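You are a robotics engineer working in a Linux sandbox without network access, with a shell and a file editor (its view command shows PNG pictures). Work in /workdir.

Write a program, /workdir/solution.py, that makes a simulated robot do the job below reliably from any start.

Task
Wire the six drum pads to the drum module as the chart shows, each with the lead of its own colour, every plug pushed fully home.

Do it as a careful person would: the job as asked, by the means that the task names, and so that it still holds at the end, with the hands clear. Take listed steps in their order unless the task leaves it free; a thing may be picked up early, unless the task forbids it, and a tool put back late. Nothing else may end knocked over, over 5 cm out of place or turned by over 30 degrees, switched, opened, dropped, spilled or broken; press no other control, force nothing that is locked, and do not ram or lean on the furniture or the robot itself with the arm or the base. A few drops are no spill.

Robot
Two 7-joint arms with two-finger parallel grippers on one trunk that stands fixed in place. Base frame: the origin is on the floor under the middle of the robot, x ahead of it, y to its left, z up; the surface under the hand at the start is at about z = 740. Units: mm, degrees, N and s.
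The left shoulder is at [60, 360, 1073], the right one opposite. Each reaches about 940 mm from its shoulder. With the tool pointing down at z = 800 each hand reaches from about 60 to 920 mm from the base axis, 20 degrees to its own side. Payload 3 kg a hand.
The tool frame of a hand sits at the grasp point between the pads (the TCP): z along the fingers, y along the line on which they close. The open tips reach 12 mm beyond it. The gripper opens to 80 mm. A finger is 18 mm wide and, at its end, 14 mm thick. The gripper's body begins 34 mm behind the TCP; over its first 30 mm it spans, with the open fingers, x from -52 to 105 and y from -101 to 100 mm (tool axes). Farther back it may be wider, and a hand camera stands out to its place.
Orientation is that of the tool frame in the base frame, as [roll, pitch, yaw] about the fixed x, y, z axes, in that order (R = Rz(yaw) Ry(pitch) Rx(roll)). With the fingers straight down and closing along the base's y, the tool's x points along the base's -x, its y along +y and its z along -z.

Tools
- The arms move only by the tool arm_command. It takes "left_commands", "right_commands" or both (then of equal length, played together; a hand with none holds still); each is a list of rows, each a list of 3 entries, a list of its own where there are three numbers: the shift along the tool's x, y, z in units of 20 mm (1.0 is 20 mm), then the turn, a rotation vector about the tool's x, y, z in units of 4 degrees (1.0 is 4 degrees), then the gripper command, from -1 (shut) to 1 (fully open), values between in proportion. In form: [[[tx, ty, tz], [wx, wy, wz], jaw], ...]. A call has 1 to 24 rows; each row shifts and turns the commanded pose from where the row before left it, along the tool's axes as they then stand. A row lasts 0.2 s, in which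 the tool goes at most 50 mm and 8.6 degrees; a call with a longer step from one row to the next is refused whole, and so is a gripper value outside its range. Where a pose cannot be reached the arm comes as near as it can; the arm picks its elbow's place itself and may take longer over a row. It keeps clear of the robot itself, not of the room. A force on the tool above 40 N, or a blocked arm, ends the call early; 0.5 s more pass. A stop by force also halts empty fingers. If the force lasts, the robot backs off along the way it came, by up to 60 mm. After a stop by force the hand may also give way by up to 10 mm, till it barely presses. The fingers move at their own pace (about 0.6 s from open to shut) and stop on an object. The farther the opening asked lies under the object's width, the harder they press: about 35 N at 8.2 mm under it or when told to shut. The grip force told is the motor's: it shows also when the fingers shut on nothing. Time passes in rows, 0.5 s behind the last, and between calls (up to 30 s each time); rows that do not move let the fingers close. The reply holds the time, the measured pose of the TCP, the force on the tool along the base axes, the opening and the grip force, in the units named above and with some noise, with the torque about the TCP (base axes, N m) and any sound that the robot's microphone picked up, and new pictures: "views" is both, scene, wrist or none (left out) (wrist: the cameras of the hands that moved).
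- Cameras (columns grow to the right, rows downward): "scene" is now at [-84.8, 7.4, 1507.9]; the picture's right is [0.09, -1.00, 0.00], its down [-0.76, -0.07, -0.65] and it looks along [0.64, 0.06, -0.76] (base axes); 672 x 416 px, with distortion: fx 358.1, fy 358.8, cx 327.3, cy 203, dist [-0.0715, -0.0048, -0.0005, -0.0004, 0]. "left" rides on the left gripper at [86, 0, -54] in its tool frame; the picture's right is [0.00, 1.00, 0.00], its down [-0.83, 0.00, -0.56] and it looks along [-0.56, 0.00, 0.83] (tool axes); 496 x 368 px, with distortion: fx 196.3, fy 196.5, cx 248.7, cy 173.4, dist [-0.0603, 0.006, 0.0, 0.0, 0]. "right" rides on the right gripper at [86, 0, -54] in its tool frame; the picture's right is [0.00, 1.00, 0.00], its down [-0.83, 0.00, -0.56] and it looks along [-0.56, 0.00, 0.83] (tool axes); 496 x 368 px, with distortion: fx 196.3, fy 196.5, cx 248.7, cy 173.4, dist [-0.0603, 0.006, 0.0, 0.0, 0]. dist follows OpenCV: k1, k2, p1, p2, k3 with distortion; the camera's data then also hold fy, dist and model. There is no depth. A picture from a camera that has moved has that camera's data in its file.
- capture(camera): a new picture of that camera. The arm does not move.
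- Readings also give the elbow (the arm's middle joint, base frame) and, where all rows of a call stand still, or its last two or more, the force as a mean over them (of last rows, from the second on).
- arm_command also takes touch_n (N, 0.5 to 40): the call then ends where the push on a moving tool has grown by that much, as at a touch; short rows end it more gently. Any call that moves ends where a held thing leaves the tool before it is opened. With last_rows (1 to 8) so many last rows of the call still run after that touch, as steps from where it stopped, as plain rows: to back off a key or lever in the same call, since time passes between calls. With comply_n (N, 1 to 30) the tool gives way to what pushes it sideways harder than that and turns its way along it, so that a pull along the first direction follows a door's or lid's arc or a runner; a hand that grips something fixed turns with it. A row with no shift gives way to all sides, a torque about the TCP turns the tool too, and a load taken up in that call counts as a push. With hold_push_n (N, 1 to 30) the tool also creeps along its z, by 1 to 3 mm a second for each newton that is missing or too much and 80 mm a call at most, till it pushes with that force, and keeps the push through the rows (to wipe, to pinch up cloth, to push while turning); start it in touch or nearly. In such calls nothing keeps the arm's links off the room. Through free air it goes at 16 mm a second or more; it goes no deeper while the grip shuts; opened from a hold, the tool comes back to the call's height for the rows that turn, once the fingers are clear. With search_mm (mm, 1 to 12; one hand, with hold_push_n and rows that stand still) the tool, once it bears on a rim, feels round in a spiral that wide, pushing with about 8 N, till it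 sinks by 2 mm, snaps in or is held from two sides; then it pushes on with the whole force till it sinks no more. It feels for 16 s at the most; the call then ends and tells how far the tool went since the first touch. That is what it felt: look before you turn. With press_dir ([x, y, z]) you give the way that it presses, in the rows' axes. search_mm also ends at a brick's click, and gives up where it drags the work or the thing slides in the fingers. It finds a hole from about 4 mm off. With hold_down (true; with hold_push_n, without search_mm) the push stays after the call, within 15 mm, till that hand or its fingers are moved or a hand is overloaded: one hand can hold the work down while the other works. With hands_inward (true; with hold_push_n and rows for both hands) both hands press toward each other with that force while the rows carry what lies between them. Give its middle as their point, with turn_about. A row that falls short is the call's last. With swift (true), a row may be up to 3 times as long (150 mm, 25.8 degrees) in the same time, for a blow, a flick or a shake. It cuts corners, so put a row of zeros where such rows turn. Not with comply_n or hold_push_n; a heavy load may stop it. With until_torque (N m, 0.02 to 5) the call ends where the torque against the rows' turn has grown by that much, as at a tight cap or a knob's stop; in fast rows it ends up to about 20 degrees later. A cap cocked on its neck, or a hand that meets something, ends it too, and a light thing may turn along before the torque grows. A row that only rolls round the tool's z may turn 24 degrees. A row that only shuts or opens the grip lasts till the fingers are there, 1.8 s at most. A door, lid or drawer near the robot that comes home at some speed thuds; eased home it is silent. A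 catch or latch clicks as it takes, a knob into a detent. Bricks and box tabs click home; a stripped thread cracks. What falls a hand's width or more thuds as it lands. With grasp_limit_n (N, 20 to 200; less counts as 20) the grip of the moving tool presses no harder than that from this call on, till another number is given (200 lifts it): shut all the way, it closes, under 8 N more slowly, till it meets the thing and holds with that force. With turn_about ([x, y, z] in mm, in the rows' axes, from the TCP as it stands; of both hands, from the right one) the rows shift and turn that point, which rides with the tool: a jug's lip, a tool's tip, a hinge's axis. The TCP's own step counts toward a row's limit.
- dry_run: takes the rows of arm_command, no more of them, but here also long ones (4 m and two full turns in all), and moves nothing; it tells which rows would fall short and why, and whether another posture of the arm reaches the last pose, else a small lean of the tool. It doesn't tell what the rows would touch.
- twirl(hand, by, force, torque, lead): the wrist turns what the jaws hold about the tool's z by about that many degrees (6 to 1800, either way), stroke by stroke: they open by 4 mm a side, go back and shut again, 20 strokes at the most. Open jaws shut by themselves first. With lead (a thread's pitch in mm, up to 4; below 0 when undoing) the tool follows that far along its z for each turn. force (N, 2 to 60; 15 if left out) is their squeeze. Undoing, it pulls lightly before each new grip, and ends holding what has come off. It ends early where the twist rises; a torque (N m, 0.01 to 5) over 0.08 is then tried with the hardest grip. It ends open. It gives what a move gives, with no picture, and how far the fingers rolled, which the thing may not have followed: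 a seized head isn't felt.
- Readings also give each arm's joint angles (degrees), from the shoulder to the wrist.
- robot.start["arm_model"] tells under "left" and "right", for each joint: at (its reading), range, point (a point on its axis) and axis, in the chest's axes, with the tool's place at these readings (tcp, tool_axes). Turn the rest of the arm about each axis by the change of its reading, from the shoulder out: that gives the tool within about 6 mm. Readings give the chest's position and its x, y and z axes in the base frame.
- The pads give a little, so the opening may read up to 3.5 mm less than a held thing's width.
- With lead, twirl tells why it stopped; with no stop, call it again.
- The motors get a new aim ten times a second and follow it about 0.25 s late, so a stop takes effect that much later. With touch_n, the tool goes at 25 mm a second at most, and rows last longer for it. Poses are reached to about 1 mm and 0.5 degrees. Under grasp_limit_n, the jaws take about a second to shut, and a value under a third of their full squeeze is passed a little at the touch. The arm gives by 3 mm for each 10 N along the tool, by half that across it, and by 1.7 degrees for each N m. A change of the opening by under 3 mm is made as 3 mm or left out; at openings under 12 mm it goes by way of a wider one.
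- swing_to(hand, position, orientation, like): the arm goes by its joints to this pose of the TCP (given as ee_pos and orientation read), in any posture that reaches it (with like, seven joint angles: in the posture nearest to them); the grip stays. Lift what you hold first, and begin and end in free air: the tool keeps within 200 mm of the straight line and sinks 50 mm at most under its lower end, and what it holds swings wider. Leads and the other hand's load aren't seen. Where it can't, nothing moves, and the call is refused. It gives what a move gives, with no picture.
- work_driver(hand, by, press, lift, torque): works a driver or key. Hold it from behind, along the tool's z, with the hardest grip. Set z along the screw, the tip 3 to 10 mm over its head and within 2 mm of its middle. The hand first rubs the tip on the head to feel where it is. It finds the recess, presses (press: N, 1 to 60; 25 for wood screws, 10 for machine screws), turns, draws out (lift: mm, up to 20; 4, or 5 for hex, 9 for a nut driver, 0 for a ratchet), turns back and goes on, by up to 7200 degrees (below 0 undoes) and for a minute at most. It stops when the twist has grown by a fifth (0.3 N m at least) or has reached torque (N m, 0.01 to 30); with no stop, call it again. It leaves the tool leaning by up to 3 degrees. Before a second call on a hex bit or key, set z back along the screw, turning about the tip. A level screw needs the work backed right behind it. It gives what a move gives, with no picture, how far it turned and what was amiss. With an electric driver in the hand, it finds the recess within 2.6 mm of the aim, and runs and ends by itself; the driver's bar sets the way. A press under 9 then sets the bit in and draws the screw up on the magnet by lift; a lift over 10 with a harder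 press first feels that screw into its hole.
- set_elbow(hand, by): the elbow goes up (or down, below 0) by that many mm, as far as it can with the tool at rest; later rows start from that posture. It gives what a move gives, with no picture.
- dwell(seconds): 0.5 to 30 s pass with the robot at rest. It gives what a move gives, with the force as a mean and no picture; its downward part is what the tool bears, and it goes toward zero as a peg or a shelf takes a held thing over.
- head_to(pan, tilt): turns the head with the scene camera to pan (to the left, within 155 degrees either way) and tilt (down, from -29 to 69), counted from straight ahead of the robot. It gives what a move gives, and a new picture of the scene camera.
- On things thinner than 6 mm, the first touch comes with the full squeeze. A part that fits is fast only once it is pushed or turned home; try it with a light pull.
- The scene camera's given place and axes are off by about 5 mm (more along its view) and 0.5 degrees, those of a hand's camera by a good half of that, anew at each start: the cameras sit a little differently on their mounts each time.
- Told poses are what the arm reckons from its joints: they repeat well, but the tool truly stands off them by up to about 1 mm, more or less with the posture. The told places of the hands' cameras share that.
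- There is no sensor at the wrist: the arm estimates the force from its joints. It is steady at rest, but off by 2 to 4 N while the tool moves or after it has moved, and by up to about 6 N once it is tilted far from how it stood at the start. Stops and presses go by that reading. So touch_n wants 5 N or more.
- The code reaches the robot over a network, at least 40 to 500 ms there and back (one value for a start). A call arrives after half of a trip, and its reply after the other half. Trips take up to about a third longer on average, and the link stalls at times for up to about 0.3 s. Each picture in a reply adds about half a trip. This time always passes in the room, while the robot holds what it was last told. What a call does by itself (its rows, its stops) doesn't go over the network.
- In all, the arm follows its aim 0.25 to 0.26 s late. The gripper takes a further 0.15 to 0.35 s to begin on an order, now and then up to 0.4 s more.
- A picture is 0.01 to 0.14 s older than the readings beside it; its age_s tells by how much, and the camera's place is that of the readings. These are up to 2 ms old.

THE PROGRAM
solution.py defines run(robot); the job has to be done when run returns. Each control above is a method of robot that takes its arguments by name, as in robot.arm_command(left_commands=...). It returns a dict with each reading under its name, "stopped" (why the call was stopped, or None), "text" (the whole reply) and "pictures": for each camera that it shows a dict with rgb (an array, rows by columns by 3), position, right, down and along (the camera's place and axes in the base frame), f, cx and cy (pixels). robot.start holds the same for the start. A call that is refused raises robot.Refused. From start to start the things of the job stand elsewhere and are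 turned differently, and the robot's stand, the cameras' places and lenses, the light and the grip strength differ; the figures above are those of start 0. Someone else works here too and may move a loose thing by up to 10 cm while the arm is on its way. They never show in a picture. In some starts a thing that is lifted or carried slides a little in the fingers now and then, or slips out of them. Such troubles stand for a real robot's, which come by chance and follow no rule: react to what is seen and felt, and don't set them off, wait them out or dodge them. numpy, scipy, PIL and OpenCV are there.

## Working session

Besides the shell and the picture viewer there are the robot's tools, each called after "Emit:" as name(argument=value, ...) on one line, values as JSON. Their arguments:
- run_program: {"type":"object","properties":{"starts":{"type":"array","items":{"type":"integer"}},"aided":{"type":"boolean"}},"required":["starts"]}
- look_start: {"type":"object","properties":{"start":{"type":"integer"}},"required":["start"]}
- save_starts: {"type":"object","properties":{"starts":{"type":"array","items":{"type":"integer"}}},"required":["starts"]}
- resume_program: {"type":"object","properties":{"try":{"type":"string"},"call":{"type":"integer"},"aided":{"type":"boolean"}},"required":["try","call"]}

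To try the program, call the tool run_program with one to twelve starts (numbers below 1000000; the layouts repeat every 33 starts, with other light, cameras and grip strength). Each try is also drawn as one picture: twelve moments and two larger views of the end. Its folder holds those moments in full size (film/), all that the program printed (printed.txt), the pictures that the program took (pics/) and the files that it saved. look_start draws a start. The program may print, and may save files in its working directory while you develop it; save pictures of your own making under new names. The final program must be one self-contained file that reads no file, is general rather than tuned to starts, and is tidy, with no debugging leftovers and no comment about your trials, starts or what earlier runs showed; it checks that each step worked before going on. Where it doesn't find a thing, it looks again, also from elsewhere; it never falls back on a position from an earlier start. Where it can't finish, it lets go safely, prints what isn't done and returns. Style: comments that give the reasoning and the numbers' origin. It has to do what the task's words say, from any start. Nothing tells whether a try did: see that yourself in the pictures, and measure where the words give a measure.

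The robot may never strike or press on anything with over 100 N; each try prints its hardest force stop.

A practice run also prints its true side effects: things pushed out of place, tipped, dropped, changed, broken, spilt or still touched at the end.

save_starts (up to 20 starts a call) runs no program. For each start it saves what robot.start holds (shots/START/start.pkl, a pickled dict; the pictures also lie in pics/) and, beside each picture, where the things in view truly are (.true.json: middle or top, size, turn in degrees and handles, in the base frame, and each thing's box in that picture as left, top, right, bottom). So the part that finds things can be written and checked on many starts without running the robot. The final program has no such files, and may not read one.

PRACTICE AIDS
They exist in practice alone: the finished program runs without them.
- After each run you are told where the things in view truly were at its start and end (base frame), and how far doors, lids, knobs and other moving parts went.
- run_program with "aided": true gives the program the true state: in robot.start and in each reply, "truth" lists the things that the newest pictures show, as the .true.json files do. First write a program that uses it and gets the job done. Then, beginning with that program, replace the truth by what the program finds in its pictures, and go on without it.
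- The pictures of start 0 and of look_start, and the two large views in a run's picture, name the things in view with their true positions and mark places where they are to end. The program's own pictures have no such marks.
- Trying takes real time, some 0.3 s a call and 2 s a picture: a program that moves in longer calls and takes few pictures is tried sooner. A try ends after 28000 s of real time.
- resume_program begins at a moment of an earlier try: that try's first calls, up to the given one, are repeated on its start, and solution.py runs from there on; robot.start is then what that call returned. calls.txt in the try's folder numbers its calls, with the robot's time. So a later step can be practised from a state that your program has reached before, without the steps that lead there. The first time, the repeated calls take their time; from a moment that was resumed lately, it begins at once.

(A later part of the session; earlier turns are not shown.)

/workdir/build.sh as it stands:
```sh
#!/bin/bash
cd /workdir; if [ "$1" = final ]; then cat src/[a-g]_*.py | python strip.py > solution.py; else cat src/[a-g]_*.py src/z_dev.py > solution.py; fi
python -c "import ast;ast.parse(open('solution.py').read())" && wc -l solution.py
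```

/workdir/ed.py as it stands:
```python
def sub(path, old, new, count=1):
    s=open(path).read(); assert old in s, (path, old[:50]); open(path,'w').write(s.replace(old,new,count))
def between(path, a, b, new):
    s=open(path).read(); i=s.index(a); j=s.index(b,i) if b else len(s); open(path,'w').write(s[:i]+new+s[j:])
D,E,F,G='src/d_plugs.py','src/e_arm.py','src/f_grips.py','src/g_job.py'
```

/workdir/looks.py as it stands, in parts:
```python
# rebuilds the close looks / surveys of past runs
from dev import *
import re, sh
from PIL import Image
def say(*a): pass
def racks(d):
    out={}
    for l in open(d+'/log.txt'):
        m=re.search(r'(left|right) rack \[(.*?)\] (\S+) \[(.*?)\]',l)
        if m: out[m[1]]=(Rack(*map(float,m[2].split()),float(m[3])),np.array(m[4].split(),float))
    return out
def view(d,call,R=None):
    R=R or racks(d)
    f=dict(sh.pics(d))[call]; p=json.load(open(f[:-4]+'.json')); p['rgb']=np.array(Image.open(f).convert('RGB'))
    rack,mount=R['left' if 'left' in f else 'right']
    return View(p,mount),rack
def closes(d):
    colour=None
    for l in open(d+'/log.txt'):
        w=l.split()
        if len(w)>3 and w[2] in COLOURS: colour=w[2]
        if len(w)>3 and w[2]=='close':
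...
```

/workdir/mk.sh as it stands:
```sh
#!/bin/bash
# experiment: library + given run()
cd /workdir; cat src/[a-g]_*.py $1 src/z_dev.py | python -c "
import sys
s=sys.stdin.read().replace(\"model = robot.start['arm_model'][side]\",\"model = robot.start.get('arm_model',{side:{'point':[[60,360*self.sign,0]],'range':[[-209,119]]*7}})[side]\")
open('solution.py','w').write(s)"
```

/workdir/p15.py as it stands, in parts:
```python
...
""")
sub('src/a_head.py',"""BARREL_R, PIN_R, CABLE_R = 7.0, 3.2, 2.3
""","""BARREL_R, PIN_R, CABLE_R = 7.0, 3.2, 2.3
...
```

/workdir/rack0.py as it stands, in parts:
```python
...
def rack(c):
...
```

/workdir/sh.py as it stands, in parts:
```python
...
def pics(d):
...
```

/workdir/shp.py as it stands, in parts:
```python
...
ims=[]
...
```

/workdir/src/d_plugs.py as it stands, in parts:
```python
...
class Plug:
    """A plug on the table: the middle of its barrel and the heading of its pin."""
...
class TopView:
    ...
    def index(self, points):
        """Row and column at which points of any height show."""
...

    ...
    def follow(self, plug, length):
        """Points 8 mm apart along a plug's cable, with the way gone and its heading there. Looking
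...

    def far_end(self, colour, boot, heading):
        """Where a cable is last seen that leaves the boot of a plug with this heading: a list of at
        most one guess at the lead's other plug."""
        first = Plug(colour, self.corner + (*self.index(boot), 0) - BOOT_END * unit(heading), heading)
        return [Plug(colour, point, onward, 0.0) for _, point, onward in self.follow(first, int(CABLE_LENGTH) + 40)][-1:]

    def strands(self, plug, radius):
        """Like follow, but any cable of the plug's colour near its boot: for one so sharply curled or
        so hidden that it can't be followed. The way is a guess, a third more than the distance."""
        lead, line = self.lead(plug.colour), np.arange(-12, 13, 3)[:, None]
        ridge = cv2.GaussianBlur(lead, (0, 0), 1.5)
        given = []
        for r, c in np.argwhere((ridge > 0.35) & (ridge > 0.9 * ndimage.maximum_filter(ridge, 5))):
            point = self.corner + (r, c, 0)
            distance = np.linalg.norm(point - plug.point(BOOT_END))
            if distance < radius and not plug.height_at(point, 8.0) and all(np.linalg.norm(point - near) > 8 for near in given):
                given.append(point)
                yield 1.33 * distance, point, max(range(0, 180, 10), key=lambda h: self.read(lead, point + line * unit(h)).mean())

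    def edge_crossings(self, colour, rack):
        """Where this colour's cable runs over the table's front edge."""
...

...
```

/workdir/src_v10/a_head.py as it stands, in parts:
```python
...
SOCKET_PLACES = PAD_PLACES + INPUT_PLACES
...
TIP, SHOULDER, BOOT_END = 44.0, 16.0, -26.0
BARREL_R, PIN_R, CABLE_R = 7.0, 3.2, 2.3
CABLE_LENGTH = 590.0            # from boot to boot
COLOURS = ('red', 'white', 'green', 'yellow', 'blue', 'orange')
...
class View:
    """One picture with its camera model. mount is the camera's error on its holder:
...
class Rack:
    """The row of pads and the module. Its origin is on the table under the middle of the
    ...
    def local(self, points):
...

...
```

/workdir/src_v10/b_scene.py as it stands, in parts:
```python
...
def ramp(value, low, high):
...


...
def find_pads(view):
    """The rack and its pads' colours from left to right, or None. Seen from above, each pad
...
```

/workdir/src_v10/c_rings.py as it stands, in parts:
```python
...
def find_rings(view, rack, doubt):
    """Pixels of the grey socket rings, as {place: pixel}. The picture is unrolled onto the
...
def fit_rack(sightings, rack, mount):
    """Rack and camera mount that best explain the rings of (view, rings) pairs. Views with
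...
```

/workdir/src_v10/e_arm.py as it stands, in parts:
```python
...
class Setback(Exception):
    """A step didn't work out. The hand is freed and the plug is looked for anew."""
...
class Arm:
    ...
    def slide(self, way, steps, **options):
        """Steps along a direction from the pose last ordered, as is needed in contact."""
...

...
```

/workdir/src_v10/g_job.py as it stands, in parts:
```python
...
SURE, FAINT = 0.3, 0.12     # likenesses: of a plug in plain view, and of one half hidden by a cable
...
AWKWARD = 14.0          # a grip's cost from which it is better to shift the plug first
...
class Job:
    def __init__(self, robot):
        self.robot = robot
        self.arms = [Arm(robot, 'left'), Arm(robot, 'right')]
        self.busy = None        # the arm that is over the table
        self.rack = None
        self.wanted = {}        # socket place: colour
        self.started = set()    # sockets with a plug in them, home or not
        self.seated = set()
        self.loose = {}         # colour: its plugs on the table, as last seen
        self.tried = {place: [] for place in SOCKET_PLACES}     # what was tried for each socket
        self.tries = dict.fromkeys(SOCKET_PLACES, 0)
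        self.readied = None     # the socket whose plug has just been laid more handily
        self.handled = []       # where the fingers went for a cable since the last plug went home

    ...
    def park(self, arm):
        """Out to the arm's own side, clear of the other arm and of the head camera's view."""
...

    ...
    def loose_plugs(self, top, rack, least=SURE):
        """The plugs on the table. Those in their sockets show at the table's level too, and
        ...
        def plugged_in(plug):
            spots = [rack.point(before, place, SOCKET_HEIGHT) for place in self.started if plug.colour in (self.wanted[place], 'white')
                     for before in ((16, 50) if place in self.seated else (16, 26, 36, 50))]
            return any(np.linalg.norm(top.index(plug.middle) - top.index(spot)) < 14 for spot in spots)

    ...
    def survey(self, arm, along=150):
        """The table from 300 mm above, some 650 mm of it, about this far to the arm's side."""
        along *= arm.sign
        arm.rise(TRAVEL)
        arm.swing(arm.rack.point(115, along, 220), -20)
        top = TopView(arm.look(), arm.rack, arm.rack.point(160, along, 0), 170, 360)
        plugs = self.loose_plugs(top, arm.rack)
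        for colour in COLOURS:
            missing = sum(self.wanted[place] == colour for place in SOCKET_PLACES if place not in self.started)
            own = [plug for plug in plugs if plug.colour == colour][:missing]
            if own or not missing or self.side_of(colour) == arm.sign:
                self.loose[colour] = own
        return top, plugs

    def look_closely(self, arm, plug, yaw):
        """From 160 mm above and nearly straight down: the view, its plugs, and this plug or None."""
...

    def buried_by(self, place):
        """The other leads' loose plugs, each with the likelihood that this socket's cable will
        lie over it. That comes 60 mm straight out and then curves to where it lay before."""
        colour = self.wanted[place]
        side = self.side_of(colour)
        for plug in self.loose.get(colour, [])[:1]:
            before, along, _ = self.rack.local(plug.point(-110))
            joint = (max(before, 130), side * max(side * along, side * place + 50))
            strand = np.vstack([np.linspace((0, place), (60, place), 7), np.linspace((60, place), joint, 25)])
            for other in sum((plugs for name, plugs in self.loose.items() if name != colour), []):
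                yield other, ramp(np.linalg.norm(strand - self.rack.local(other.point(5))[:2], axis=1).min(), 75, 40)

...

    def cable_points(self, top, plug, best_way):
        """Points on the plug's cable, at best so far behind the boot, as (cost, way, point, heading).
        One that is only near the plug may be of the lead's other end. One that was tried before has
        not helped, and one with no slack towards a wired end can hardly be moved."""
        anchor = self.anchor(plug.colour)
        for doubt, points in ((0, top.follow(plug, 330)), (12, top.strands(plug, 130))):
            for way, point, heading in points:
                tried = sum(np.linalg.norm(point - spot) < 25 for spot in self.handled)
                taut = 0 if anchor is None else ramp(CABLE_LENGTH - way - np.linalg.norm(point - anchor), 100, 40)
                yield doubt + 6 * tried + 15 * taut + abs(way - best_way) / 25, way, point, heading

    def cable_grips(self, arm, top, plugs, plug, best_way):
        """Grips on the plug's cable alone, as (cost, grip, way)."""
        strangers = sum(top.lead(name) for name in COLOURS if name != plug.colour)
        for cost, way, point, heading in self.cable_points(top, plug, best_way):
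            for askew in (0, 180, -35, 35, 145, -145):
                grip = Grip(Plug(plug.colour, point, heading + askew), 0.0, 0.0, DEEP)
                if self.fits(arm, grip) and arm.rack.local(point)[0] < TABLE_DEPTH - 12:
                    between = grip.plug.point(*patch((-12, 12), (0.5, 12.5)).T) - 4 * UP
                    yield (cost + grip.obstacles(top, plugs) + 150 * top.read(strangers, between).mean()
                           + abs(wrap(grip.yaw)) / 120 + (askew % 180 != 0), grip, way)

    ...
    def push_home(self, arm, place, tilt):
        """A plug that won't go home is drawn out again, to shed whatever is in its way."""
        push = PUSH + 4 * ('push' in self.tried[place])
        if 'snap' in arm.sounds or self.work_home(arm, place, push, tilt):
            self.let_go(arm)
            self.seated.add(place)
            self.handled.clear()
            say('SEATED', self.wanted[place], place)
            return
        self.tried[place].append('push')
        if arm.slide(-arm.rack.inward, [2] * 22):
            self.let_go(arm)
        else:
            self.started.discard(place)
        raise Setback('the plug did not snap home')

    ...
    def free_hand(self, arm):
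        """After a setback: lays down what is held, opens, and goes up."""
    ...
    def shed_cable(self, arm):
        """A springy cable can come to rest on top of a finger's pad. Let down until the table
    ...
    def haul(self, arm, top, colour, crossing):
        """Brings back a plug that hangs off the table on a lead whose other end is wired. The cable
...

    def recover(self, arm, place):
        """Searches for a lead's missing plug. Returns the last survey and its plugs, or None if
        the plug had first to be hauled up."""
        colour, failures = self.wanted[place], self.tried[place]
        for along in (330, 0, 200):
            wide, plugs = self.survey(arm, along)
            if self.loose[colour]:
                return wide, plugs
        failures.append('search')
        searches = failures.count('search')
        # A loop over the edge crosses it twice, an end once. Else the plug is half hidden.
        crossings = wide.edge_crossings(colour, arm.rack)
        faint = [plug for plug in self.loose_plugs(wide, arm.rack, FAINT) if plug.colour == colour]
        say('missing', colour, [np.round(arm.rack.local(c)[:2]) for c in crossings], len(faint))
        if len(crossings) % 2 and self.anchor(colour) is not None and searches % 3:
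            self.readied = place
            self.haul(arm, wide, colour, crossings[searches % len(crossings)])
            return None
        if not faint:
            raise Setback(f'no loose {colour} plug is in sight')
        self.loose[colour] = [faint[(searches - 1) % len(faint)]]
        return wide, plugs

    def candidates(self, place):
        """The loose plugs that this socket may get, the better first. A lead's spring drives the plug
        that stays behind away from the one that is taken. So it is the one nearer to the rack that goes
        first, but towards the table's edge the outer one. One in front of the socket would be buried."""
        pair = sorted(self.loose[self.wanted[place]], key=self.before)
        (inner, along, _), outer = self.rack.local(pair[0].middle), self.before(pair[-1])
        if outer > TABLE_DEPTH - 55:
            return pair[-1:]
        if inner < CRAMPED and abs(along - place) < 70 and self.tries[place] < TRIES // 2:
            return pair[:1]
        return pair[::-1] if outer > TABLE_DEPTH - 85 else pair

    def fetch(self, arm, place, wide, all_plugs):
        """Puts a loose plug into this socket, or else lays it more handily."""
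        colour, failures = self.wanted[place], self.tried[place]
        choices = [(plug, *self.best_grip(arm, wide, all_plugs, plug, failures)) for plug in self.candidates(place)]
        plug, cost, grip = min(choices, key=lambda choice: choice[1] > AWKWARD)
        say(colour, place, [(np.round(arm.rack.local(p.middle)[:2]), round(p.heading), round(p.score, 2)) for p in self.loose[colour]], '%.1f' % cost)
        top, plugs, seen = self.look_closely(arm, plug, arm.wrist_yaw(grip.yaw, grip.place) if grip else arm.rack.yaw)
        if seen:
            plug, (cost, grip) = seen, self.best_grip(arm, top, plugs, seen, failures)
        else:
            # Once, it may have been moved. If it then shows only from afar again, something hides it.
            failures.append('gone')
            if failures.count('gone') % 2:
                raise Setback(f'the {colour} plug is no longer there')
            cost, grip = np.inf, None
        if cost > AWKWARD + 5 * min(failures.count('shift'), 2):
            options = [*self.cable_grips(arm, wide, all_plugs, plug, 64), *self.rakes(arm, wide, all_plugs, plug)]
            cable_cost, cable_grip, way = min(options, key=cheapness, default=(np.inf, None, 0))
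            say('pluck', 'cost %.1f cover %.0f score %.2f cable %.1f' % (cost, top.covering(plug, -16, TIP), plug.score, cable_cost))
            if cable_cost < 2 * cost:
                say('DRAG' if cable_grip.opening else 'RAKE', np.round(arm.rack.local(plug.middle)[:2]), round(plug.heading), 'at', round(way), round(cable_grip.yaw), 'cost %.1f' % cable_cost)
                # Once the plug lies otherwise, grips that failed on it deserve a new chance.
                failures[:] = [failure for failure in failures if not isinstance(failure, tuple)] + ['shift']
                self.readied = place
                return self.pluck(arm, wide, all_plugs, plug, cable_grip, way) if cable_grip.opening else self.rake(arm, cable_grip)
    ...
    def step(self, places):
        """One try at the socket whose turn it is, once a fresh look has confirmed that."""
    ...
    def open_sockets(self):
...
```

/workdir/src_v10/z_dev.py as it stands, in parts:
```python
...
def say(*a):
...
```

```bash
cd /workdir && cat > p17.py <<'EOF'
from ed import *
between(G,"    def recover(self, arm, place):","    def candidates(self, place):",'''    def recover(self, arm, place):
        """Searches for a lead's missing plug. Returns the last survey and its plugs, or None if
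        the plug had first to be hauled up."""
        colour, failures, faint = self.wanted[place], self.tried[place], []
        for along in (330, 0, 200):
            wide, plugs = self.survey(arm, along)
            if self.loose[colour]:
                return wide, plugs
            faint += [plug for plug in self.loose_plugs(wide, arm.rack, FAINT) if plug.colour == colour]
        failures.append('search')
        searches, anchor = failures.count('search'), self.anchor(colour)
        # A loop over the edge crosses it twice, an end once.
        crossings = wide.edge_crossings(colour, arm.rack)
        say('missing', colour, [np.round(arm.rack.local(c)[:2]) for c in crossings], len(faint))
        if len(crossings) % 2 and anchor is not None and searches % 3:
            self.readied = place
            self.haul(arm, wide, colour, crossings[searches % len(crossings)])
            return None
        # Else other leads hide it. Each search takes the next guess for a close look: where it
        # shows faintly, where it last showed, and where its cable disappears.
        guesses = sorted(faint, key=lambda plug: -plug.score)[:2]
        guesses += [Plug(colour, plug.middle, plug.heading, 0.0) for plug in self.last_seen.get(colour, [])]
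        guesses += [] if anchor is None else wide.far_end(colour, anchor, arm.rack.yaw)
        if not guesses:
            raise Setback(f'no loose {colour} plug is in sight')
        self.loose[colour] = [guesses[(searches - 1) % len(guesses)]]
        return wide, plugs

''')
sub(G,"""        self.loose = {}         # colour: its plugs on the table, as last seen
""","""        self.loose = {}         # colour: its plugs on the table in the latest survey
        self.last_seen = {}     # likewise, from the latest survey that showed any
""")
sub(G,"""                self.loose[colour] = own
""","""                self.loose[colour] = own
            if own:
                self.last_seen[colour] = own
""")
sub(G,"""            if failures.count('gone') % 2:
""","""            if failures.count('gone') % 2 and plug.score > SURE:
""")
EOF
python p17.py && ./build.sh && sed -n '/def recover/,/def candidates/p' src/g_job.py | grep -c "def " ; sed -n '355,364p' runs/036_start167/calls.txt | cut -c1-80
cat > exR.py <<'EOF'

def run(robot):
    job = Job(robot)
    job.rack = Rack(570, -15, 740, 0)
    for arm in job.arms:
        arm.opening = arm.gap
    job.wanted = dict(zip(SOCKET_PLACES, 'red white green yellow blue orange white red yellow green orange blue'.split()))
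    job.started, job.seated = set(SOCKET_PLACES) - {-18.0}, set(SOCKET_PLACES) - {-18.0}
    arm = job.busy = job.arms[0]
    arm.rack = job.rack
    job.park(job.arms[1])
    for _ in range(8):
        if not job.open_sockets(): break
        try:
            job.step(job.open_sockets())
        except Setback as setback:
            say(f'SETBACK: {setback}')
            job.free_hand(job.busy)
        job.shed_cable(job.busy)
    job.survey(job.busy)
EOF
./mk.sh exR.py
```

```text
1538 solution.py
2
355 580.3 s arm_command
356 582.7 s arm_command
357 583.9 s arm_command
358 586.0 s arm_command
359 587.6 s arm_command
360 588.4 s arm_command
361 588.6 s capture
362 590.7 s arm_command
363 590.8 s capture
364 594.6 s arm_command
```

Emit:
resume_program(try="runs/036_start167", call=371)

```text
start 167: the program ran to its end; ended at 913 s after 159 calls; force stops 1, the hardest at 40 N; side effects: none; picture: runs/037_start167/film.png
truly, at the start (base frame, mm): red lead middle [517.0, 230.0, 743.0]; red plug middle [482.0, 52.0, 747.0], turned 155.0 degrees; red plug middle [523.0, 49.0, 747.0], turned 169.0 degrees; white lead middle [313.0, 288.0, 743.0]; white plug middle [306.0, 106.0, 747.0], turned 10.0 degrees; white plug middle [348.0, 109.0, 747.0], turned -180.0 degrees; green lead middle [401.0, 282.0, 743.0]; green plug middle [403.0, 100.0, 747.0], turned 13.0 degrees; green plug middle [444.0, 105.0, 747.0], turned -177.0 degrees; yellow lead middle [310.0, -271.0, 743.0]; yellow plug middle [298.0, -90.0, 747.0], turned 170.0 degrees; yellow plug middle [340.0, -93.0, 747.0], turned 172.0 degrees; blue lead middle [473.0, -248.0, 743.0]; blue plug middle [496.0, -68.0, 747.0], turned -7.0 degrees; blue plug middle [537.0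, -78.0, 747.0], turned 163.0 degrees; orange lead middle [323.0, -153.0, 745.0]
truly, at the end (base frame, mm): red lead middle [474.0, 234.0, 757.0]; red plug middle [563.0, 39.0, 776.0], turned -90.0 degrees; red plug middle [563.0, 375.0, 776.0], turned 90.0 degrees; white lead middle [399.0, 172.0, 755.0]; white plug middle [563.0, 265.0, 776.0], turned 92.0 degrees; white plug middle [563.0, 75.0, 776.0], turned 90.0 degrees; green lead middle [401.0, 65.0, 758.0]; green plug middle [562.0, 155.0, 776.0], turned -90.0 degrees; green plug middle [563.0, -33.0, 776.0], turned 93.0 degrees; yellow lead middle [408.0, -111.0, 760.0]; yellow plug middle [563.0, -185.0, 776.0], turned 89.0 degrees; yellow plug middle [563.0, 3.0, 776.0], turned 89.0 degrees; blue lead middle [397.0, -163.0, 756.0]; blue plug middle [563.0, -105.0, 776.0], turned 89.0 degrees; blue plug middle [563.0, -295.0, 776.0], turned 89.0 degrees; orange lead middle [406.0, -233.0, 756.0]
```

```bash
cd /workdir && cut -c1-140 runs/037_start167/log.txt | grep -v "touch\|swung\|turn " | head -50; python shp.py '037_start167' 0.5 0:24
```

```text
  624 c9 missing green [] 2
  624 c9 green -18.0 [(array([130., 115.]), 116, 0.21)] 51.1
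  629 c11 pluck cost 29.4 cover 47 score 0.24 cable 16.0
  629 c11 DRAG [128. 118.] 109 at 124 5 cost 16.0
  640 c18 gap 0.0
  643 c21 higher 3.1
  643 c21   spot [178.  72.] 109
  647 c23   trail [ 83. 178.  53.] [ 9.4 -1.5 -7.2] 3.1
  668 c35 missing green [] 1
  668 c35 green -18.0 [(array([120., 113.]), -124, 0.0)] 28.0
  674 c37 pluck cost inf cover 45 score 0.00 cable 6.3
  674 c37 DRAG [120. 113.] -124 at 56 0 cost 6.3
  686 c44 gap 0.0
  689 c47 higher 0.0
  693 c50 higher 3.1
  693 c50   spot [178.  64.] -124
  694 c51   trail [ 78. 173.  48.] [ 4.2  1.3 -4.7] 3.1
  715 c63 missing green [] 1
  715 c63 green -18.0 [(array([129., 115.]), 104, 0.22)] 51.0
  721 c65 pluck cost 28.9 cover 39 score 0.22 cable 15.9
  721 c65 DRAG [129. 116.] 103 at 151 -50 cost 15.9
  733 c72 gap 2.8
  733 c72   spot [178.  64.] 103
  738 c74   trail [143. 201.  88.] [ 4.7 -0.6 -3.5] 2.9
  763 c88 missing green [] 3
  763 c88 green -18.0 [(array([113., 154.]), 82, 0.23)] 53.0
  768 c90 pluck cost inf cover 35 score 0.23 cable 18.1
  768 c90 DRAG [113. 154.] 82 at 64 -10 cost 18.1
  778 c95 gap 0.0
  782 c98 higher 3.1
  782 c98   spot [186.  64.] 82
  783 c99   trail [101. 172.  39.] [ 5.   1.9 -2. ] 3.1
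  805 c111 missing green [] 3
  805 c111 green -18.0 [(array([129., 114.]), 106, 0.22)] 50.7
  811 c113 pluck cost 44.4 cover 2 score 0.20 cable 2.8
  811 c113 DRAG [127. 104.] -90 at 104 -82 cost 2.8
  823 c118 gap 3.1
  823 c118   spot [170.  64.] -90
  853 c123   trail [170. 194.  43.] [1.3 0.  0.7] 3.1
  862 c130 green -18.0 [(array([166.,  79.]), -94, 0.66)] 0.3
  868 c132 close [167.8  80.6] -92 0.72 sides turned 0.0 lean 0.0 tips 0.6 -4.0 0.0 cost 0.3
  878 c139 gap 13.0
  891 c146 fed [ 0.   0.2 -0.5] [0.4 1.2 0.4]
  896 c149 fed [6.7 0.1 3.2] [ 1.1  1.2 -1.8]
  899 c150   push -4.77464829275686 [31.6 -0.5 40.8] [-18.4   4.2  -1.2] 13.0  
  901 c151   push -2.7746482927568596 [31.2 -0.5 41. ] [-20.1   2.8  -2.3] 13.0  
  904 c152   push -6.77464829275686 [18.5 -0.3 39.3] [-20.4   4.2  -1.1] 13.0 snap 
  909 c156 SEATED green -18.0
24
```

View /workdir/v/a.png

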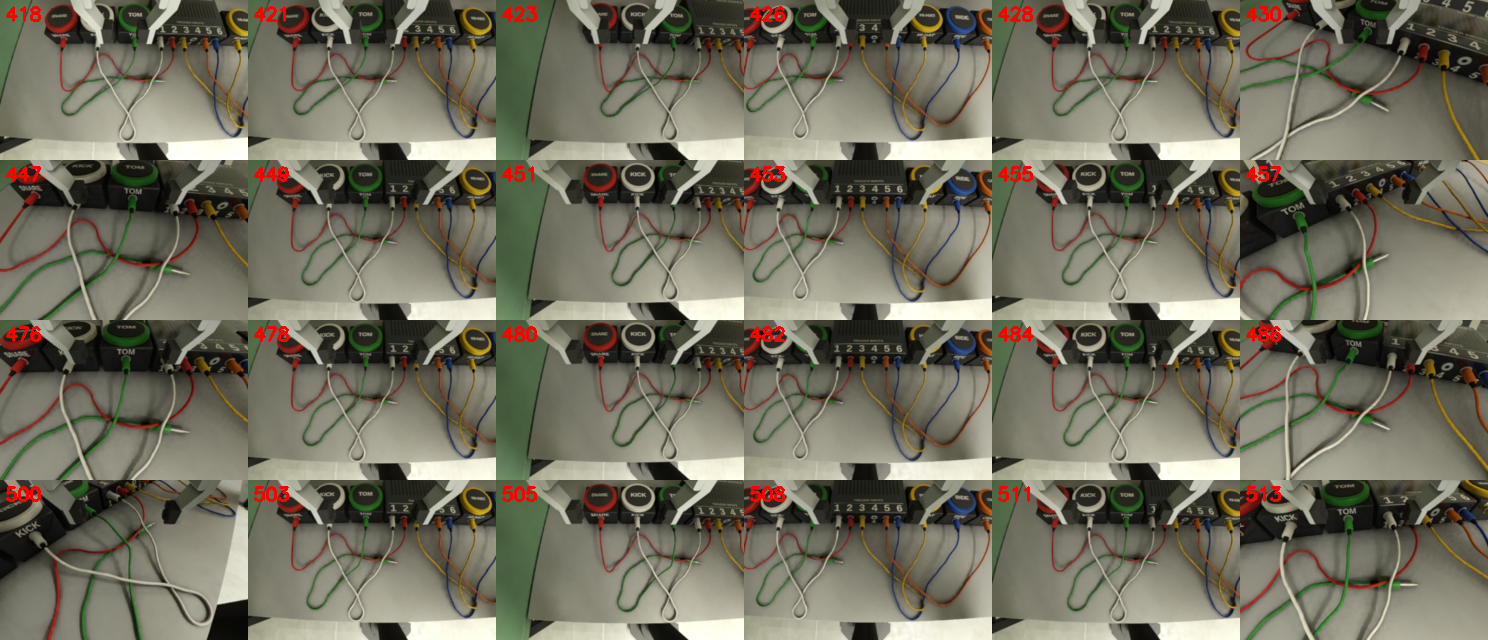

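```bash
cd /workdir && cat > p18.py <<'EOF'
from ed import *
between(D,"    def far_end(self, colour, boot, heading):","    def strands(self, plug, radius):",'''    def by_cable(self, plug):
        """This plug or its reverse, whichever has more cable behind it: for one whose boot is hidden."""
        reverse = Plug(plug.colour, plug.middle, plug.heading + 180, plug.score)
        return max(plug, reverse, key=lambda either: len(list(self.follow(either, 120))))

''')
sub(G,'''    def buried_by(self, place):''','''    def from_anchor(self, top, colour, length):
        """The cable followed from its wired end, if it has one, as (point, heading)."""
        anchor = self.anchor(colour)
        if anchor is None:
            return []
        wired = Plug(colour, top.corner + (*top.index(anchor), 0) - BOOT_END * self.rack.inward, self.rack.yaw)
        return [(point, heading) for _, point, heading in top.follow(wired, length)]

    def buried_by(self, place):''')
sub(G,"""        guesses += [] if anchor is None else wide.far_end(colour, anchor, arm.rack.yaw)
""","""        guesses += [Plug(colour, *end, 0.0) for end in self.from_anchor(wide, colour, CABLE_LENGTH + 40)[-1:]]
""")
sub(G,"searches, anchor = failures.count('search'), self.anchor(colour)","searches = failures.count('search')")
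sub(G,"if len(crossings) % 2 and anchor is not None and searches % 3:","if len(crossings) % 2 and self.anchor(colour) is not None and searches % 3:")
sub('src/a_head.py',"CABLE_LENGTH = 590.0            # from boot to boot","CABLE_LENGTH = 590              # from boot to boot")
between(G,"    def cable_points(self, top, plug, best_way):","    def cable_grips(",'''    def cable_points(self, top, plug, best_way):
        """Points on the plug's cable, at best so far behind the boot, as (cost, way, point, heading).
        One that is only near the plug may be of the lead's other end. One that was tried before has
        not helped, and one with no slack towards a wired end can hardly be moved."""
        anchor, wired = self.anchor(plug.colour), self.from_anchor(top, plug.colour, 200)
        for doubt, points in ((0, top.follow(plug, 330)), (12, top.strands(plug, 130))):
            for way, point, heading in points:
                tried = sum(np.linalg.norm(point - spot) < 25 for spot in self.handled)
                taut = any(np.linalg.norm(point - spot) < 10 for spot, _ in wired)
                if anchor is not None:
                    taut += ramp(CABLE_LENGTH - way - np.linalg.norm(point - anchor), 100, 40)
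                yield doubt + 6 * tried + 15 * taut + abs(way - best_way) / 25, way, point, heading

''')
sub(G,"""            options = [*self.cable_grips(arm, wide, all_plugs, plug, 64)""","""            plug = plug if plug.score > SURE else wide.by_cable(plug)
            options = [*self.cable_grips(arm, wide, all_plugs, plug, 64)""")
EOF
python p18.py && ./build.sh && ./mk.sh exR.py; python shp.py '036_start170' 0.5 -48:-6
```

```text
1548 solution.py
42
```

Emit:
resume_program(try="runs/036_start167", call=371)

```text
start 167: the program ran to its end; ended at 928 s after 148 calls; force stops 1, the hardest at 40 N; side effects: none; picture: runs/038_start167/film.png
truly, at the start (base frame, mm): red lead middle [517.0, 230.0, 743.0]; red plug middle [482.0, 52.0, 747.0], turned 155.0 degrees; red plug middle [523.0, 49.0, 747.0], turned 169.0 degrees; white lead middle [313.0, 288.0, 743.0]; white plug middle [306.0, 106.0, 747.0], turned 10.0 degrees; white plug middle [348.0, 109.0, 747.0], turned -180.0 degrees; green lead middle [401.0, 282.0, 743.0]; green plug middle [403.0, 100.0, 747.0], turned 13.0 degrees; green plug middle [444.0, 105.0, 747.0], turned -177.0 degrees; yellow lead middle [310.0, -271.0, 743.0]; yellow plug middle [298.0, -90.0, 747.0], turned 170.0 degrees; yellow plug middle [340.0, -93.0, 747.0], turned 172.0 degrees; blue lead middle [473.0, -248.0, 743.0]; blue plug middle [496.0, -68.0, 747.0], turned -7.0 degrees; blue plug middle [537.0, -78.0, 747.0], turned 163.0 degrees; orange lead middle [323.0, -153.0, 745.0]
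truly, at the end (base frame, mm): red lead middle [471.0, 232.0, 757.0]; red plug middle [563.0, 39.0, 776.0], turned -90.0 degrees; red plug middle [563.0, 375.0, 776.0], turned 90.0 degrees; white lead middle [400.0, 162.0, 756.0]; white plug middle [563.0, 265.0, 776.0], turned 93.0 degrees; white plug middle [563.0, 75.0, 776.0], turned 91.0 degrees; green lead middle [397.0, 95.0, 768.0]; green plug middle [562.0, 155.0, 776.0], turned 108.0 degrees; green plug middle [563.0, -33.0, 776.0], turned -88.0 degrees; yellow lead middle [408.0, -111.0, 760.0]; yellow plug middle [563.0, -185.0, 776.0], turned 89.0 degrees; yellow plug middle [563.0, 3.0, 776.0], turned 89.0 degrees; blue lead middle [397.0, -162.0, 756.0]; blue plug middle [563.0, -105.0, 776.0], turned 89.0 degrees; blue plug middle [563.0, -295.0, 776.0], turned 89.0 degrees; orange lead middle [406.0, -233.0, 756.0]
```

View /workdir/v/a.png

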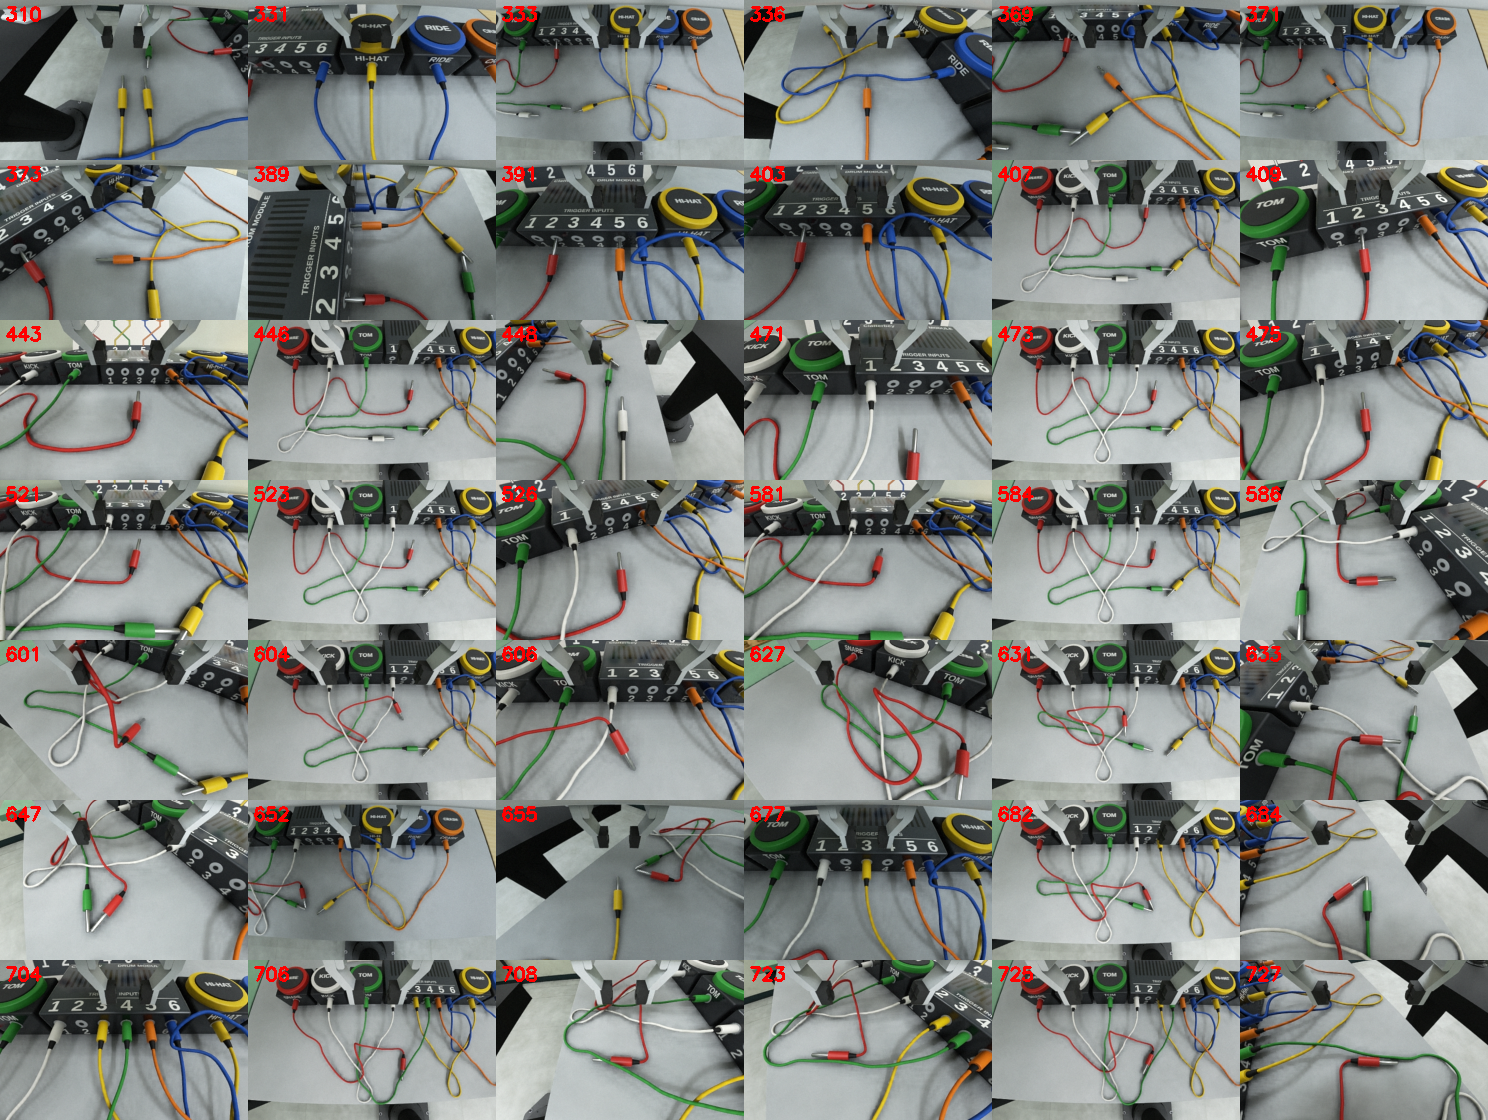

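```bash
cd /workdir && cut -c1-110 runs/038_start167/log.txt | grep "DRAG\|trail\|SETBACK\|SEATED\|close\|missing" | head -24; for s in 220 210; do grep -B14 "did not snap" runs/035_start$s/log.txt | grep -v "turn \|swung" | cut -c1-100 | cut -c7- | tail -14; done
```

```text
  624 c9 missing green [] 2
  629 c11 DRAG [128. 117.] 109 at 124 5 cost 31.1
  646 c22   trail [ 83. 179.  53.] [ 8.9 -2.6 -7.8] 3.0
  669 c34 missing green [] 1
  675 c36 DRAG [ 45. 167.] -12 at 160 -44 cost 4.2
  688 c42   trail [217. 259.  22.] [ 5.9 -0.8  1. ] 3.0
  715 c56 missing green [] 2
  722 c58 DRAG [ 46. 167.] -12 at 184 -44 cost 5.2
  735 c65   trail [234. 271.  20.] [ 5.5 -2.1  0.7] 3.1
  766 c79 missing green [] 3
  772 c81 DRAG [129. 117.] -74 at 192 -26 cost 5.3
  794 c90   trail [248. 280. 132.] [ 7.4 -2.  -4.3] 2.8
  825 c103 missing green [] 5
  831 c105 DRAG [121. 117.] -95 at 120 -55 cost 2.7
  874 c115   trail [150. 202.  42.] [ 0.3  0.9 -0.6] 3.1
  888 c124 close [125.3  61.3] -78 0.72 sides turned 0.0 lean 0.0 tips 0.6 0.0 -2.5 cost 1.5
  925 c145 SEATED green -18.0
c65 fed [ 9.2 -0.2 -0.6] [-2.6  1.2 -0.9]
c72 socket 54.0 out 26.4 side 5.9 heading -7.8 score 0.84
c75 regrip 12.9 [-0.2  0.2  0.6]
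c77   push 0.0 [43.7 -0.6 37.8] [-18.6   3.5   2.3] 12.9  
c78   push 2.0 [42.9 -0.6 38.1] [-20.5   3.4  -1.1] 12.9  
c79   push -2.0 [42.8 -0.9 36.6] [-20.5   3.7   3.5] 12.9  
c80   push 4.0 [41.2 -0.6 37.9] [-19.3   1.6  -4.2] 12.9  
c81   push -4.0 [41.1 -1.  35.9] [-21.2   3.5   4.3] 12.9  
c82   push 6.0 [38.3 -1.  38.3] [-20.    2.7  -6.3] 12.9  
c83   push 4.0 [38.3 -1.1 38.2] [-19.8   2.   -3.1] 12.9  
c84   push 8.0 [37.5 -0.9 40.5] [-18.1   2.2  -5.4] 12.9  
c85   push 2.0 [37.6 -1.  38.5] [-21.9   4.9   1.4] 12.9  
c86   push 0.0 [37.2 -1.  38. ] [-19.7   1.4   1.8] 12.9  
c88 SETBACK: the plug did not snap home
c36 socket 390.0 out 24.8 side 9.1 heading -11.9 score 0.91
c39 regrip 13.0 [-0.8 -0.3 -1.2]
c41   push 0.0 [42.3  0.3 39.8] [-18.9  -0.6   3.9] 13.0  
c42   push 2.0 [41.5  0.2 40. ] [-20.4  -0.9   1.4] 13.0  
c43   push -2.0 [41.8  0.2 38.6] [-20.5  -0.6   4.8] 13.0  
c44   push 4.0 [40.5  0.3 40.4] [-21.6  -1.1   0.3] 13.0  
c45   push -4.0 [40.6  0.3 38.1] [-21.5  -0.9   6.5] 13.0  
c46   push 6.0 [38.   0.3 41.3] [-19.2  -1.2  -1.1] 13.0  
c47   push 4.0 [37.8  0.4 40.6] [-20.9  -0.6  -0.5] 13.0  
c48   push 8.0 [35.7  0.4 43.4] [-18.6   0.4  -0.2] 13.0  
c49   push 6.0 [35.8  0.4 42.9] [-20.8   0.1   1. ] 13.0  
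c50   push 4.0 [36.1  0.3 42.6] [-22.7  -0.4   3.5] 13.0  
c51   push 2.0 [36.1  0.4 42.1] [-20.7   0.    5.8] 13.0  
c53 SETBACK: the plug did not snap home
```

```bash
cd /workdir && cat > p19.py <<'EOF'
from ed import *
sub(G,'''        """A plug that won't go home is drawn out again, to shed whatever is in its way."""''','''        """A plug that won't go home may have turned in the fingers, so it is left for a fresh grip.
        If that fails too, it is drawn out again, to shed whatever is in its way."""''')
sub(G,"        if arm.slide(-arm.rack.inward, [2] * 22):","        if self.tried[place].count('push') % 2 or arm.slide(-arm.rack.inward, [2] * 22):")
between(G,"        # Else other leads hide it.","        if not guesses:",'''        # Else other leads hide it, most likely where it last showed. Each further search takes the
        # next guess for a close look: where it shows faintly, or where its cable disappears.
        guesses = [Plug(colour, plug.middle, plug.heading, 0.0) for plug in self.last_seen.get(colour, [])]
        if not guesses:
            guesses = sorted(faint, key=lambda plug: -plug.score)[:2]
            guesses += [Plug(colour, *end, 0.0) for end in self.from_anchor(wide, colour, CABLE_LENGTH + 40)[-1:]]
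''')
sub(G,"# likewise, from the latest survey that showed any","# likewise in the latest that showed any, till the lead is handled")
sub(G,"""        top, plugs, seen = self.look_closely(arm, plug, arm""","""        self.last_seen.pop(colour, None)
        top, plugs, seen = self.look_closely(arm, afar, arm""")
sub(G,"        plug, cost, grip = min(choices, key=lambda choice: choice[1] > AWKWARD)","        afar, cost, grip = min(choices, key=lambda choice: choice[1] > AWKWARD)")
sub(G,"""            if failures.count('gone') % 2 and plug.score > SURE:
                raise Setback(f'the {colour} plug is no longer there')
            cost, grip = np.inf, None""","""            if failures.count('gone') % 2 and afar.score > SURE:
                raise Setback(f'the {colour} plug is no longer there')
            plug, cost, grip = afar, np.inf, None""")
sub(G,"plug = plug if plug.score > SURE else wide.by_cable(plug)","plug = plug if plug.score > SURE else wide.by_cable(afar)")
sub(G,"(16, 50) if place in self.seated else (16, 26, 36, 50))]","(16, 50) if place in self.seated and least == SURE else (16, 26, 36, 50))]")
EOF
python p19.py && ./build.sh && grep -n "def plugged_in" -A4 src/g_job.py | cut -c1-160; python res.py 035_start220 70 3 "job.started.add(54.0); arm.opening = 35.0"
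```

```text
1551 solution.py
94:        def plugged_in(plug):
95-            spots = [rack.point(before, place, SOCKET_HEIGHT) for place in self.started if plug.colour in (self.wanted[place], 'white')
96-                     for before in ((16, 50) if place in self.seated and least == SURE else (16, 26, 36, 50))]
97-            return any(np.linalg.norm(top.index(plug.middle) - top.index(spot)) < 14 for spot in spots)
98-
```

Emit:
resume_program(try="runs/035_start220", call=70)

```text
start 220: the program ran to its end; ended at 226 s after 63 calls; force stops 0; side effects: none; picture: runs/039_start220/film.png
truly, at the start (base frame, mm): red lead middle [568.0, 333.0, 743.0]; red plug middle [549.0, 153.0, 747.0], turned 160.0 degrees; red plug middle [591.0, 153.0, 747.0], turned 174.0 degrees; white lead middle [366.0, 234.0, 743.0]; white plug middle [369.0, 52.0, 747.0], turned 13.0 degrees; white plug middle [411.0, 58.0, 747.0], turned -177.0 degrees; green lead middle [478.0, 195.0, 743.0]; green plug middle [478.0, 13.0, 747.0], turned 12.0 degrees; green plug middle [519.0, 18.0, 747.0], turned -178.0 degrees; yellow lead middle [324.0, -336.0, 729.0]; yellow plug middle [348.0, -158.0, 747.0], turned -18.0 degrees; yellow plug middle [389.0, -172.0, 747.0], turned -20.0 degrees; blue lead middle [568.0, -284.0, 743.0]; blue plug middle [531.0, -107.0, 747.0], turned 12.0 degrees; blue plug middle [573.0, -103.0, 747.0], turned -178.0 degrees; orange lead middle [450.0, -284.0, 743.0]
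truly, at the end (base frame, mm): red lead middle [519.0, 238.0, 758.0]; red plug middle [613.0, 39.0, 776.0], turned -89.0 degrees; red plug middle [613.0, 375.0, 776.0], turned 90.0 degrees; white lead middle [409.0, 260.0, 749.0]; white plug middle [613.0, 265.0, 776.0], turned -93.0 degrees; white plug middle [411.0, 60.0, 747.0], turned -175.0 degrees; green lead middle [478.0, 195.0, 743.0]; green plug middle [478.0, 13.0, 747.0], turned 16.0 degrees; green plug middle [519.0, 18.0, 747.0], turned 134.0 degrees; yellow lead middle [324.0, -336.0, 729.0]; yellow plug middle [348.0, -158.0, 747.0], turned -18.0 degrees; yellow plug middle [389.0, -172.0, 747.0], turned -20.0 degrees; blue lead middle [568.0, -284.0, 743.0]; blue plug middle [531.0, -107.0, 747.0], turned 12.0 degrees; blue plug middle [573.0, -103.0, 747.0], turned -178.0 degrees; orange lead middle [450.0, -284.0, 743.0]
```

```bash
cd /workdir && cut -c7-100 runs/039_start220/log.txt | grep -v "swung" | head -24; python res.py 035_start210 34 3 "job.started.add(390.0); arm.opening = 35.0"
```

```text
c2 socket 54.0 out 26.8 side 5.8 heading -8.4 score 0.83
c7 regrip 12.9 [-0.4  1.7  0.5]
c9   push 0.0 [44.5 -1.1 38.9] [-19.2   4.1   1.5] 12.9  
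c10   push 2.0 [43.9 -1.1 39.2] [-20.6   3.6  -0.8] 12.9  
c11   push -2.0 [44.  -1.4 37.7] [-21.3   2.7   3.2] 12.9  
c12   push 4.0 [42.4 -1.3 39.3] [-20.5   3.3  -3.7] 12.9  
c13   push -4.0 [42.  -1.4 36.9] [-19.5   5.5   4.7] 12.9  
c14   push 6.0 [39.3 -1.1 39.7] [-20.7   3.   -4.1] 12.9  
c15   push 4.0 [39.4 -1.2 39.5] [-19.1   2.1  -2.8] 12.9  
c16   push 8.0 [38.2 -1.6 42.6] [-21.1   3.5  -2.8] 12.9  
c17   push 2.0 [38.2 -1.7 40.6] [-19.5   4.8   2.6] 12.9  
c18   push 0.0 [38.2 -1.7 40.1] [-20.7   5.3   4.9] 13.3  
c22 SETBACK: the plug did not snap home
c25 socket 54.0 out 23.9 side -1.5 heading 0.0 score 0.92
c29 regrip 13.3 [ 0.   1.7 -1.2]
c31   push 0.0 [38.1 -1.4 39.8] [-22.3   8.    3.3] 13.3  
c32   push 2.0 [26.1 -0.9 41.7] [-13.7   4.8   2.3] 13.3  
c33   push 4.0 [18.8 -1.  41.8] [-25.9  10.8   5.4] 13.3 snap 
c37 SEATED red 54.0
c40 turn 280.0
c40 white 280.0 [(array([212.,  81.]), -85, 0.7), (array([253.,  75.]), -85, 0.59)] 0.3
c42 close [252.1  75.1] -84 0.65 sides turned 0.0 lean 0.0 tips 0.6 -4.0 0.0 cost 0.3
c46 touch True early -1.5 [-1.4  0.2 -0.1]
c48 gap 13.3
```

Emit:
resume_program(try="runs/035_start210", call=34)

```text
start 210: the program ran to its end; ended at 153 s after 47 calls; force stops 1, the hardest at 40 N; side effects: none; picture: runs/040_start210/film.png
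truly, at the start (base frame, mm): red lead middle [601.0, 315.0, 743.0]; red plug middle [594.0, 133.0, 747.0], turned 170.0 degrees; red plug middle [635.0, 137.0, 747.0], turned 177.0 degrees; white lead middle [522.0, 422.0, 743.0]; white plug middle [419.0, 272.0, 747.0], turned -15.0 degrees; white plug middle [458.0, 253.0, 747.0], turned -59.0 degrees; green lead middle [538.0, 300.0, 744.0]; green plug middle [499.0, 122.0, 747.0], turned 180.0 degrees; green plug middle [540.0, 119.0, 747.0], turned 172.0 degrees; yellow lead middle [376.0, -118.0, 729.0]; yellow plug middle [398.0, 61.0, 747.0], turned -17.0 degrees; yellow plug middle [438.0, 48.0, 747.0], turned -18.0 degrees; blue lead middle [612.0, -177.0, 745.0]; blue plug middle [600.0, 2.0, 747.0], turned -8.0 degrees; blue plug middle [649.0, -3.0, 747.0], turned -29.0 degrees; orange lead middle [543.0, -160.0, 743.0]
truly, at the end (base frame, mm): red lead middle [606.0, 376.0, 755.0]; red plug middle [595.0, 147.0, 747.0], turned -2.0 degrees; red plug middle [663.0, 475.0, 776.0], turned 90.0 degrees; white lead middle [521.0, 422.0, 743.0]; white plug middle [419.0, 272.0, 747.0], turned -3.0 degrees; white plug middle [458.0, 252.0, 747.0], turned -38.0 degrees; green lead middle [537.0, 300.0, 743.0]; green plug middle [500.0, 122.0, 747.0], turned 179.0 degrees; green plug middle [541.0, 119.0, 747.0], turned 168.0 degrees; yellow lead middle [376.0, -118.0, 729.0]; yellow plug middle [398.0, 61.0, 747.0], turned -17.0 degrees; yellow plug middle [438.0, 48.0, 747.0], turned -18.0 degrees; blue lead middle [612.0, -177.0, 745.0]; blue plug middle [600.0, 2.0, 747.0], turned -8.0 degrees; blue plug middle [649.0, -3.0, 747.0], turned -29.0 degrees; orange lead middle [543.0, -160.0, 743.0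]
```

```bash
cd /workdir && cut -c7-100 runs/040_start210/log.txt | grep -v "swung" | head -24
```

```text
c2 socket 390.0 out 24.2 side 9.2 heading -11.9 score 0.92
c5 regrip 13.0 [-1.1 -1.4 -1.6]
c7   push 0.0 [41.8  0.4 39.5] [-18.9  -1.5   3.6] 12.8  
c8   push 2.0 [41.2  0.4 39.8] [-21.   -2.6   1.6] 12.8  
c9   push -2.0 [41.6  0.4 37.8] [-20.8  -1.9   5.5] 12.8  
c10   push 4.0 [40.2  0.5 39.4] [-19.2  -1.7  -0.2] 12.8  
c11   push -4.0 [40.7  0.4 37.6] [-22.   -1.9   7.4] 13.0  
c12   push 6.0 [38.4  0.5 40.1] [-18.9  -1.8  -2.9] 12.8  
c13   push 4.0 [38.6  0.5 39.8] [-20.8  -1.4  -1.2] 12.8  
c14   push 8.0 [37.6  0.5 42.6] [-19.7  -0.8  -1.6] 12.8  
c15   push 2.0 [37.6  0.3 40.5] [-20.8  -0.8   4.6] 13.0  
c16   push 0.0 [37.7  0.3 40.1] [-21.1  -0.8   7.1] 13.0  
c20 SETBACK: the plug did not snap home
c23 socket 390.0 out 33.1 side 12.5 heading 0.1 score 0.78
c23 SETBACK: the plug did not stay in its socket
c26 turn 390.0
c26 red 390.0 [(array([76., 71.]), -92, 0.82), (array([ 47., 403.]), -5, 0.54)] 24.8
c28 close [ 45.2 405.4] 0 0.84 sides turned 0.0 lean 8.0 tips 0.6 -4.0 0.0 cost 1.9
c31 touch True early -2.0 [-1.3  0.1  0.3]
c33 gap 13.5
c39 fed [14.2 -0.2 -0. ] [-4.4 -0.4  0.7]
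c40   push -0.0 [19.4  0.1 41.5] [-12.5  -1.5   1.5] 13.2 snap 
c44 SEATED red 390.0
```

```bash
cd /workdir && cat > p20.py <<'EOF'
from ed import *
sub(G,'''        """A plug that won't go home may have turned in the fingers, so it is left for a fresh grip.
        If that fails too, it is drawn out again, to shed whatever is in its way."""''','''        """A plug that won't go home is drawn out again, to shed whatever is in its way. Every
        second time it is left in for a fresh grip instead, as it may have turned in the fingers."""''')
sub(G,"self.tried[place].count('push') % 2 or arm.slide","self.tried[place].count('push') % 2 == 0 or arm.slide")
EOF
python p20.py && ./build.sh && cat > cal.py <<'EOF'
# calibration of the left arm of a run without log, and a resume file: cal.py RUN PICTURE "open places" STEPS [body]
from looks import *
import subprocess
d='runs/'+sys.argv[1]; P=sh.pics(d)
def V(f,m=None):
    p=json.load(open(f[:-4]+'.json')); p['rgb']=np.array(Image.open(f).convert('RGB')); return View(p,m)
heads=[f for n,f in P if 'scene' in f]; rack=find_pads(V(heads[-1]))[0]; mount=np.zeros(6); S=[]
for f in [f for n,f in P if 'left' in f][:5]:
    v=V(f,mount)
    r=find_rings(v,rack,8) if S else max((find_rings(v,Rack(*rack.point(k,0,0),rack.yaw),25) for k in (0,20,-20,40,-40)),key=len)
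    S.append((v,r)); rack,mount,miss=fit_rack(S,rack,mount)
print(rack.origin,rack.yaw,mount,miss,[n for n,f in P if f.split('/')[-1].startswith(sys.argv[2]+'_')])
open('exR.py','w').write(f'''
def run(robot):
    job = Job(robot)
    for arm in job.arms:
        arm.opening = arm.gap
    arm = job.busy = job.arms[0]
    job.rack = arm.rack = Rack(*{rack.origin.tolist()}, {rack.yaw}); arm.mount = np.array({mount.tolist()})
    job.wanted = dict(zip(SOCKET_PLACES, 'red white green yellow blue orange white red yellow green orange blue'.split()))
    job.started = set(SOCKET_PLACES) - set({sys.argv[3]}); job.seated = set(job.started)
    {sys.argv[5] if len(sys.argv)>5 else ''}
    for _ in range({sys.argv[4]}):
        try:
            job.step([{sys.argv[3]}[0]])
        except Setback as setback:
            say(f'SETBACK: {{setback}}')
            job.free_hand(job.busy)
        job.shed_cable(job.busy)
        if {sys.argv[3]}[0] in job.seated: break
''')
subprocess.run(['./mk.sh','exR.py'])
EOF
python cal.py 036_start170 473 "[54.0, 18.0, -18.0]" 3 "job.tried[54.0].append('push')"
```

```text
1551 solution.py
[670.81 134.43 740.66] 0.07703454417260475 [ 4.71  0.25  2.41 -0.1   0.07  0.26] 0.11169828126217851 [422]
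```

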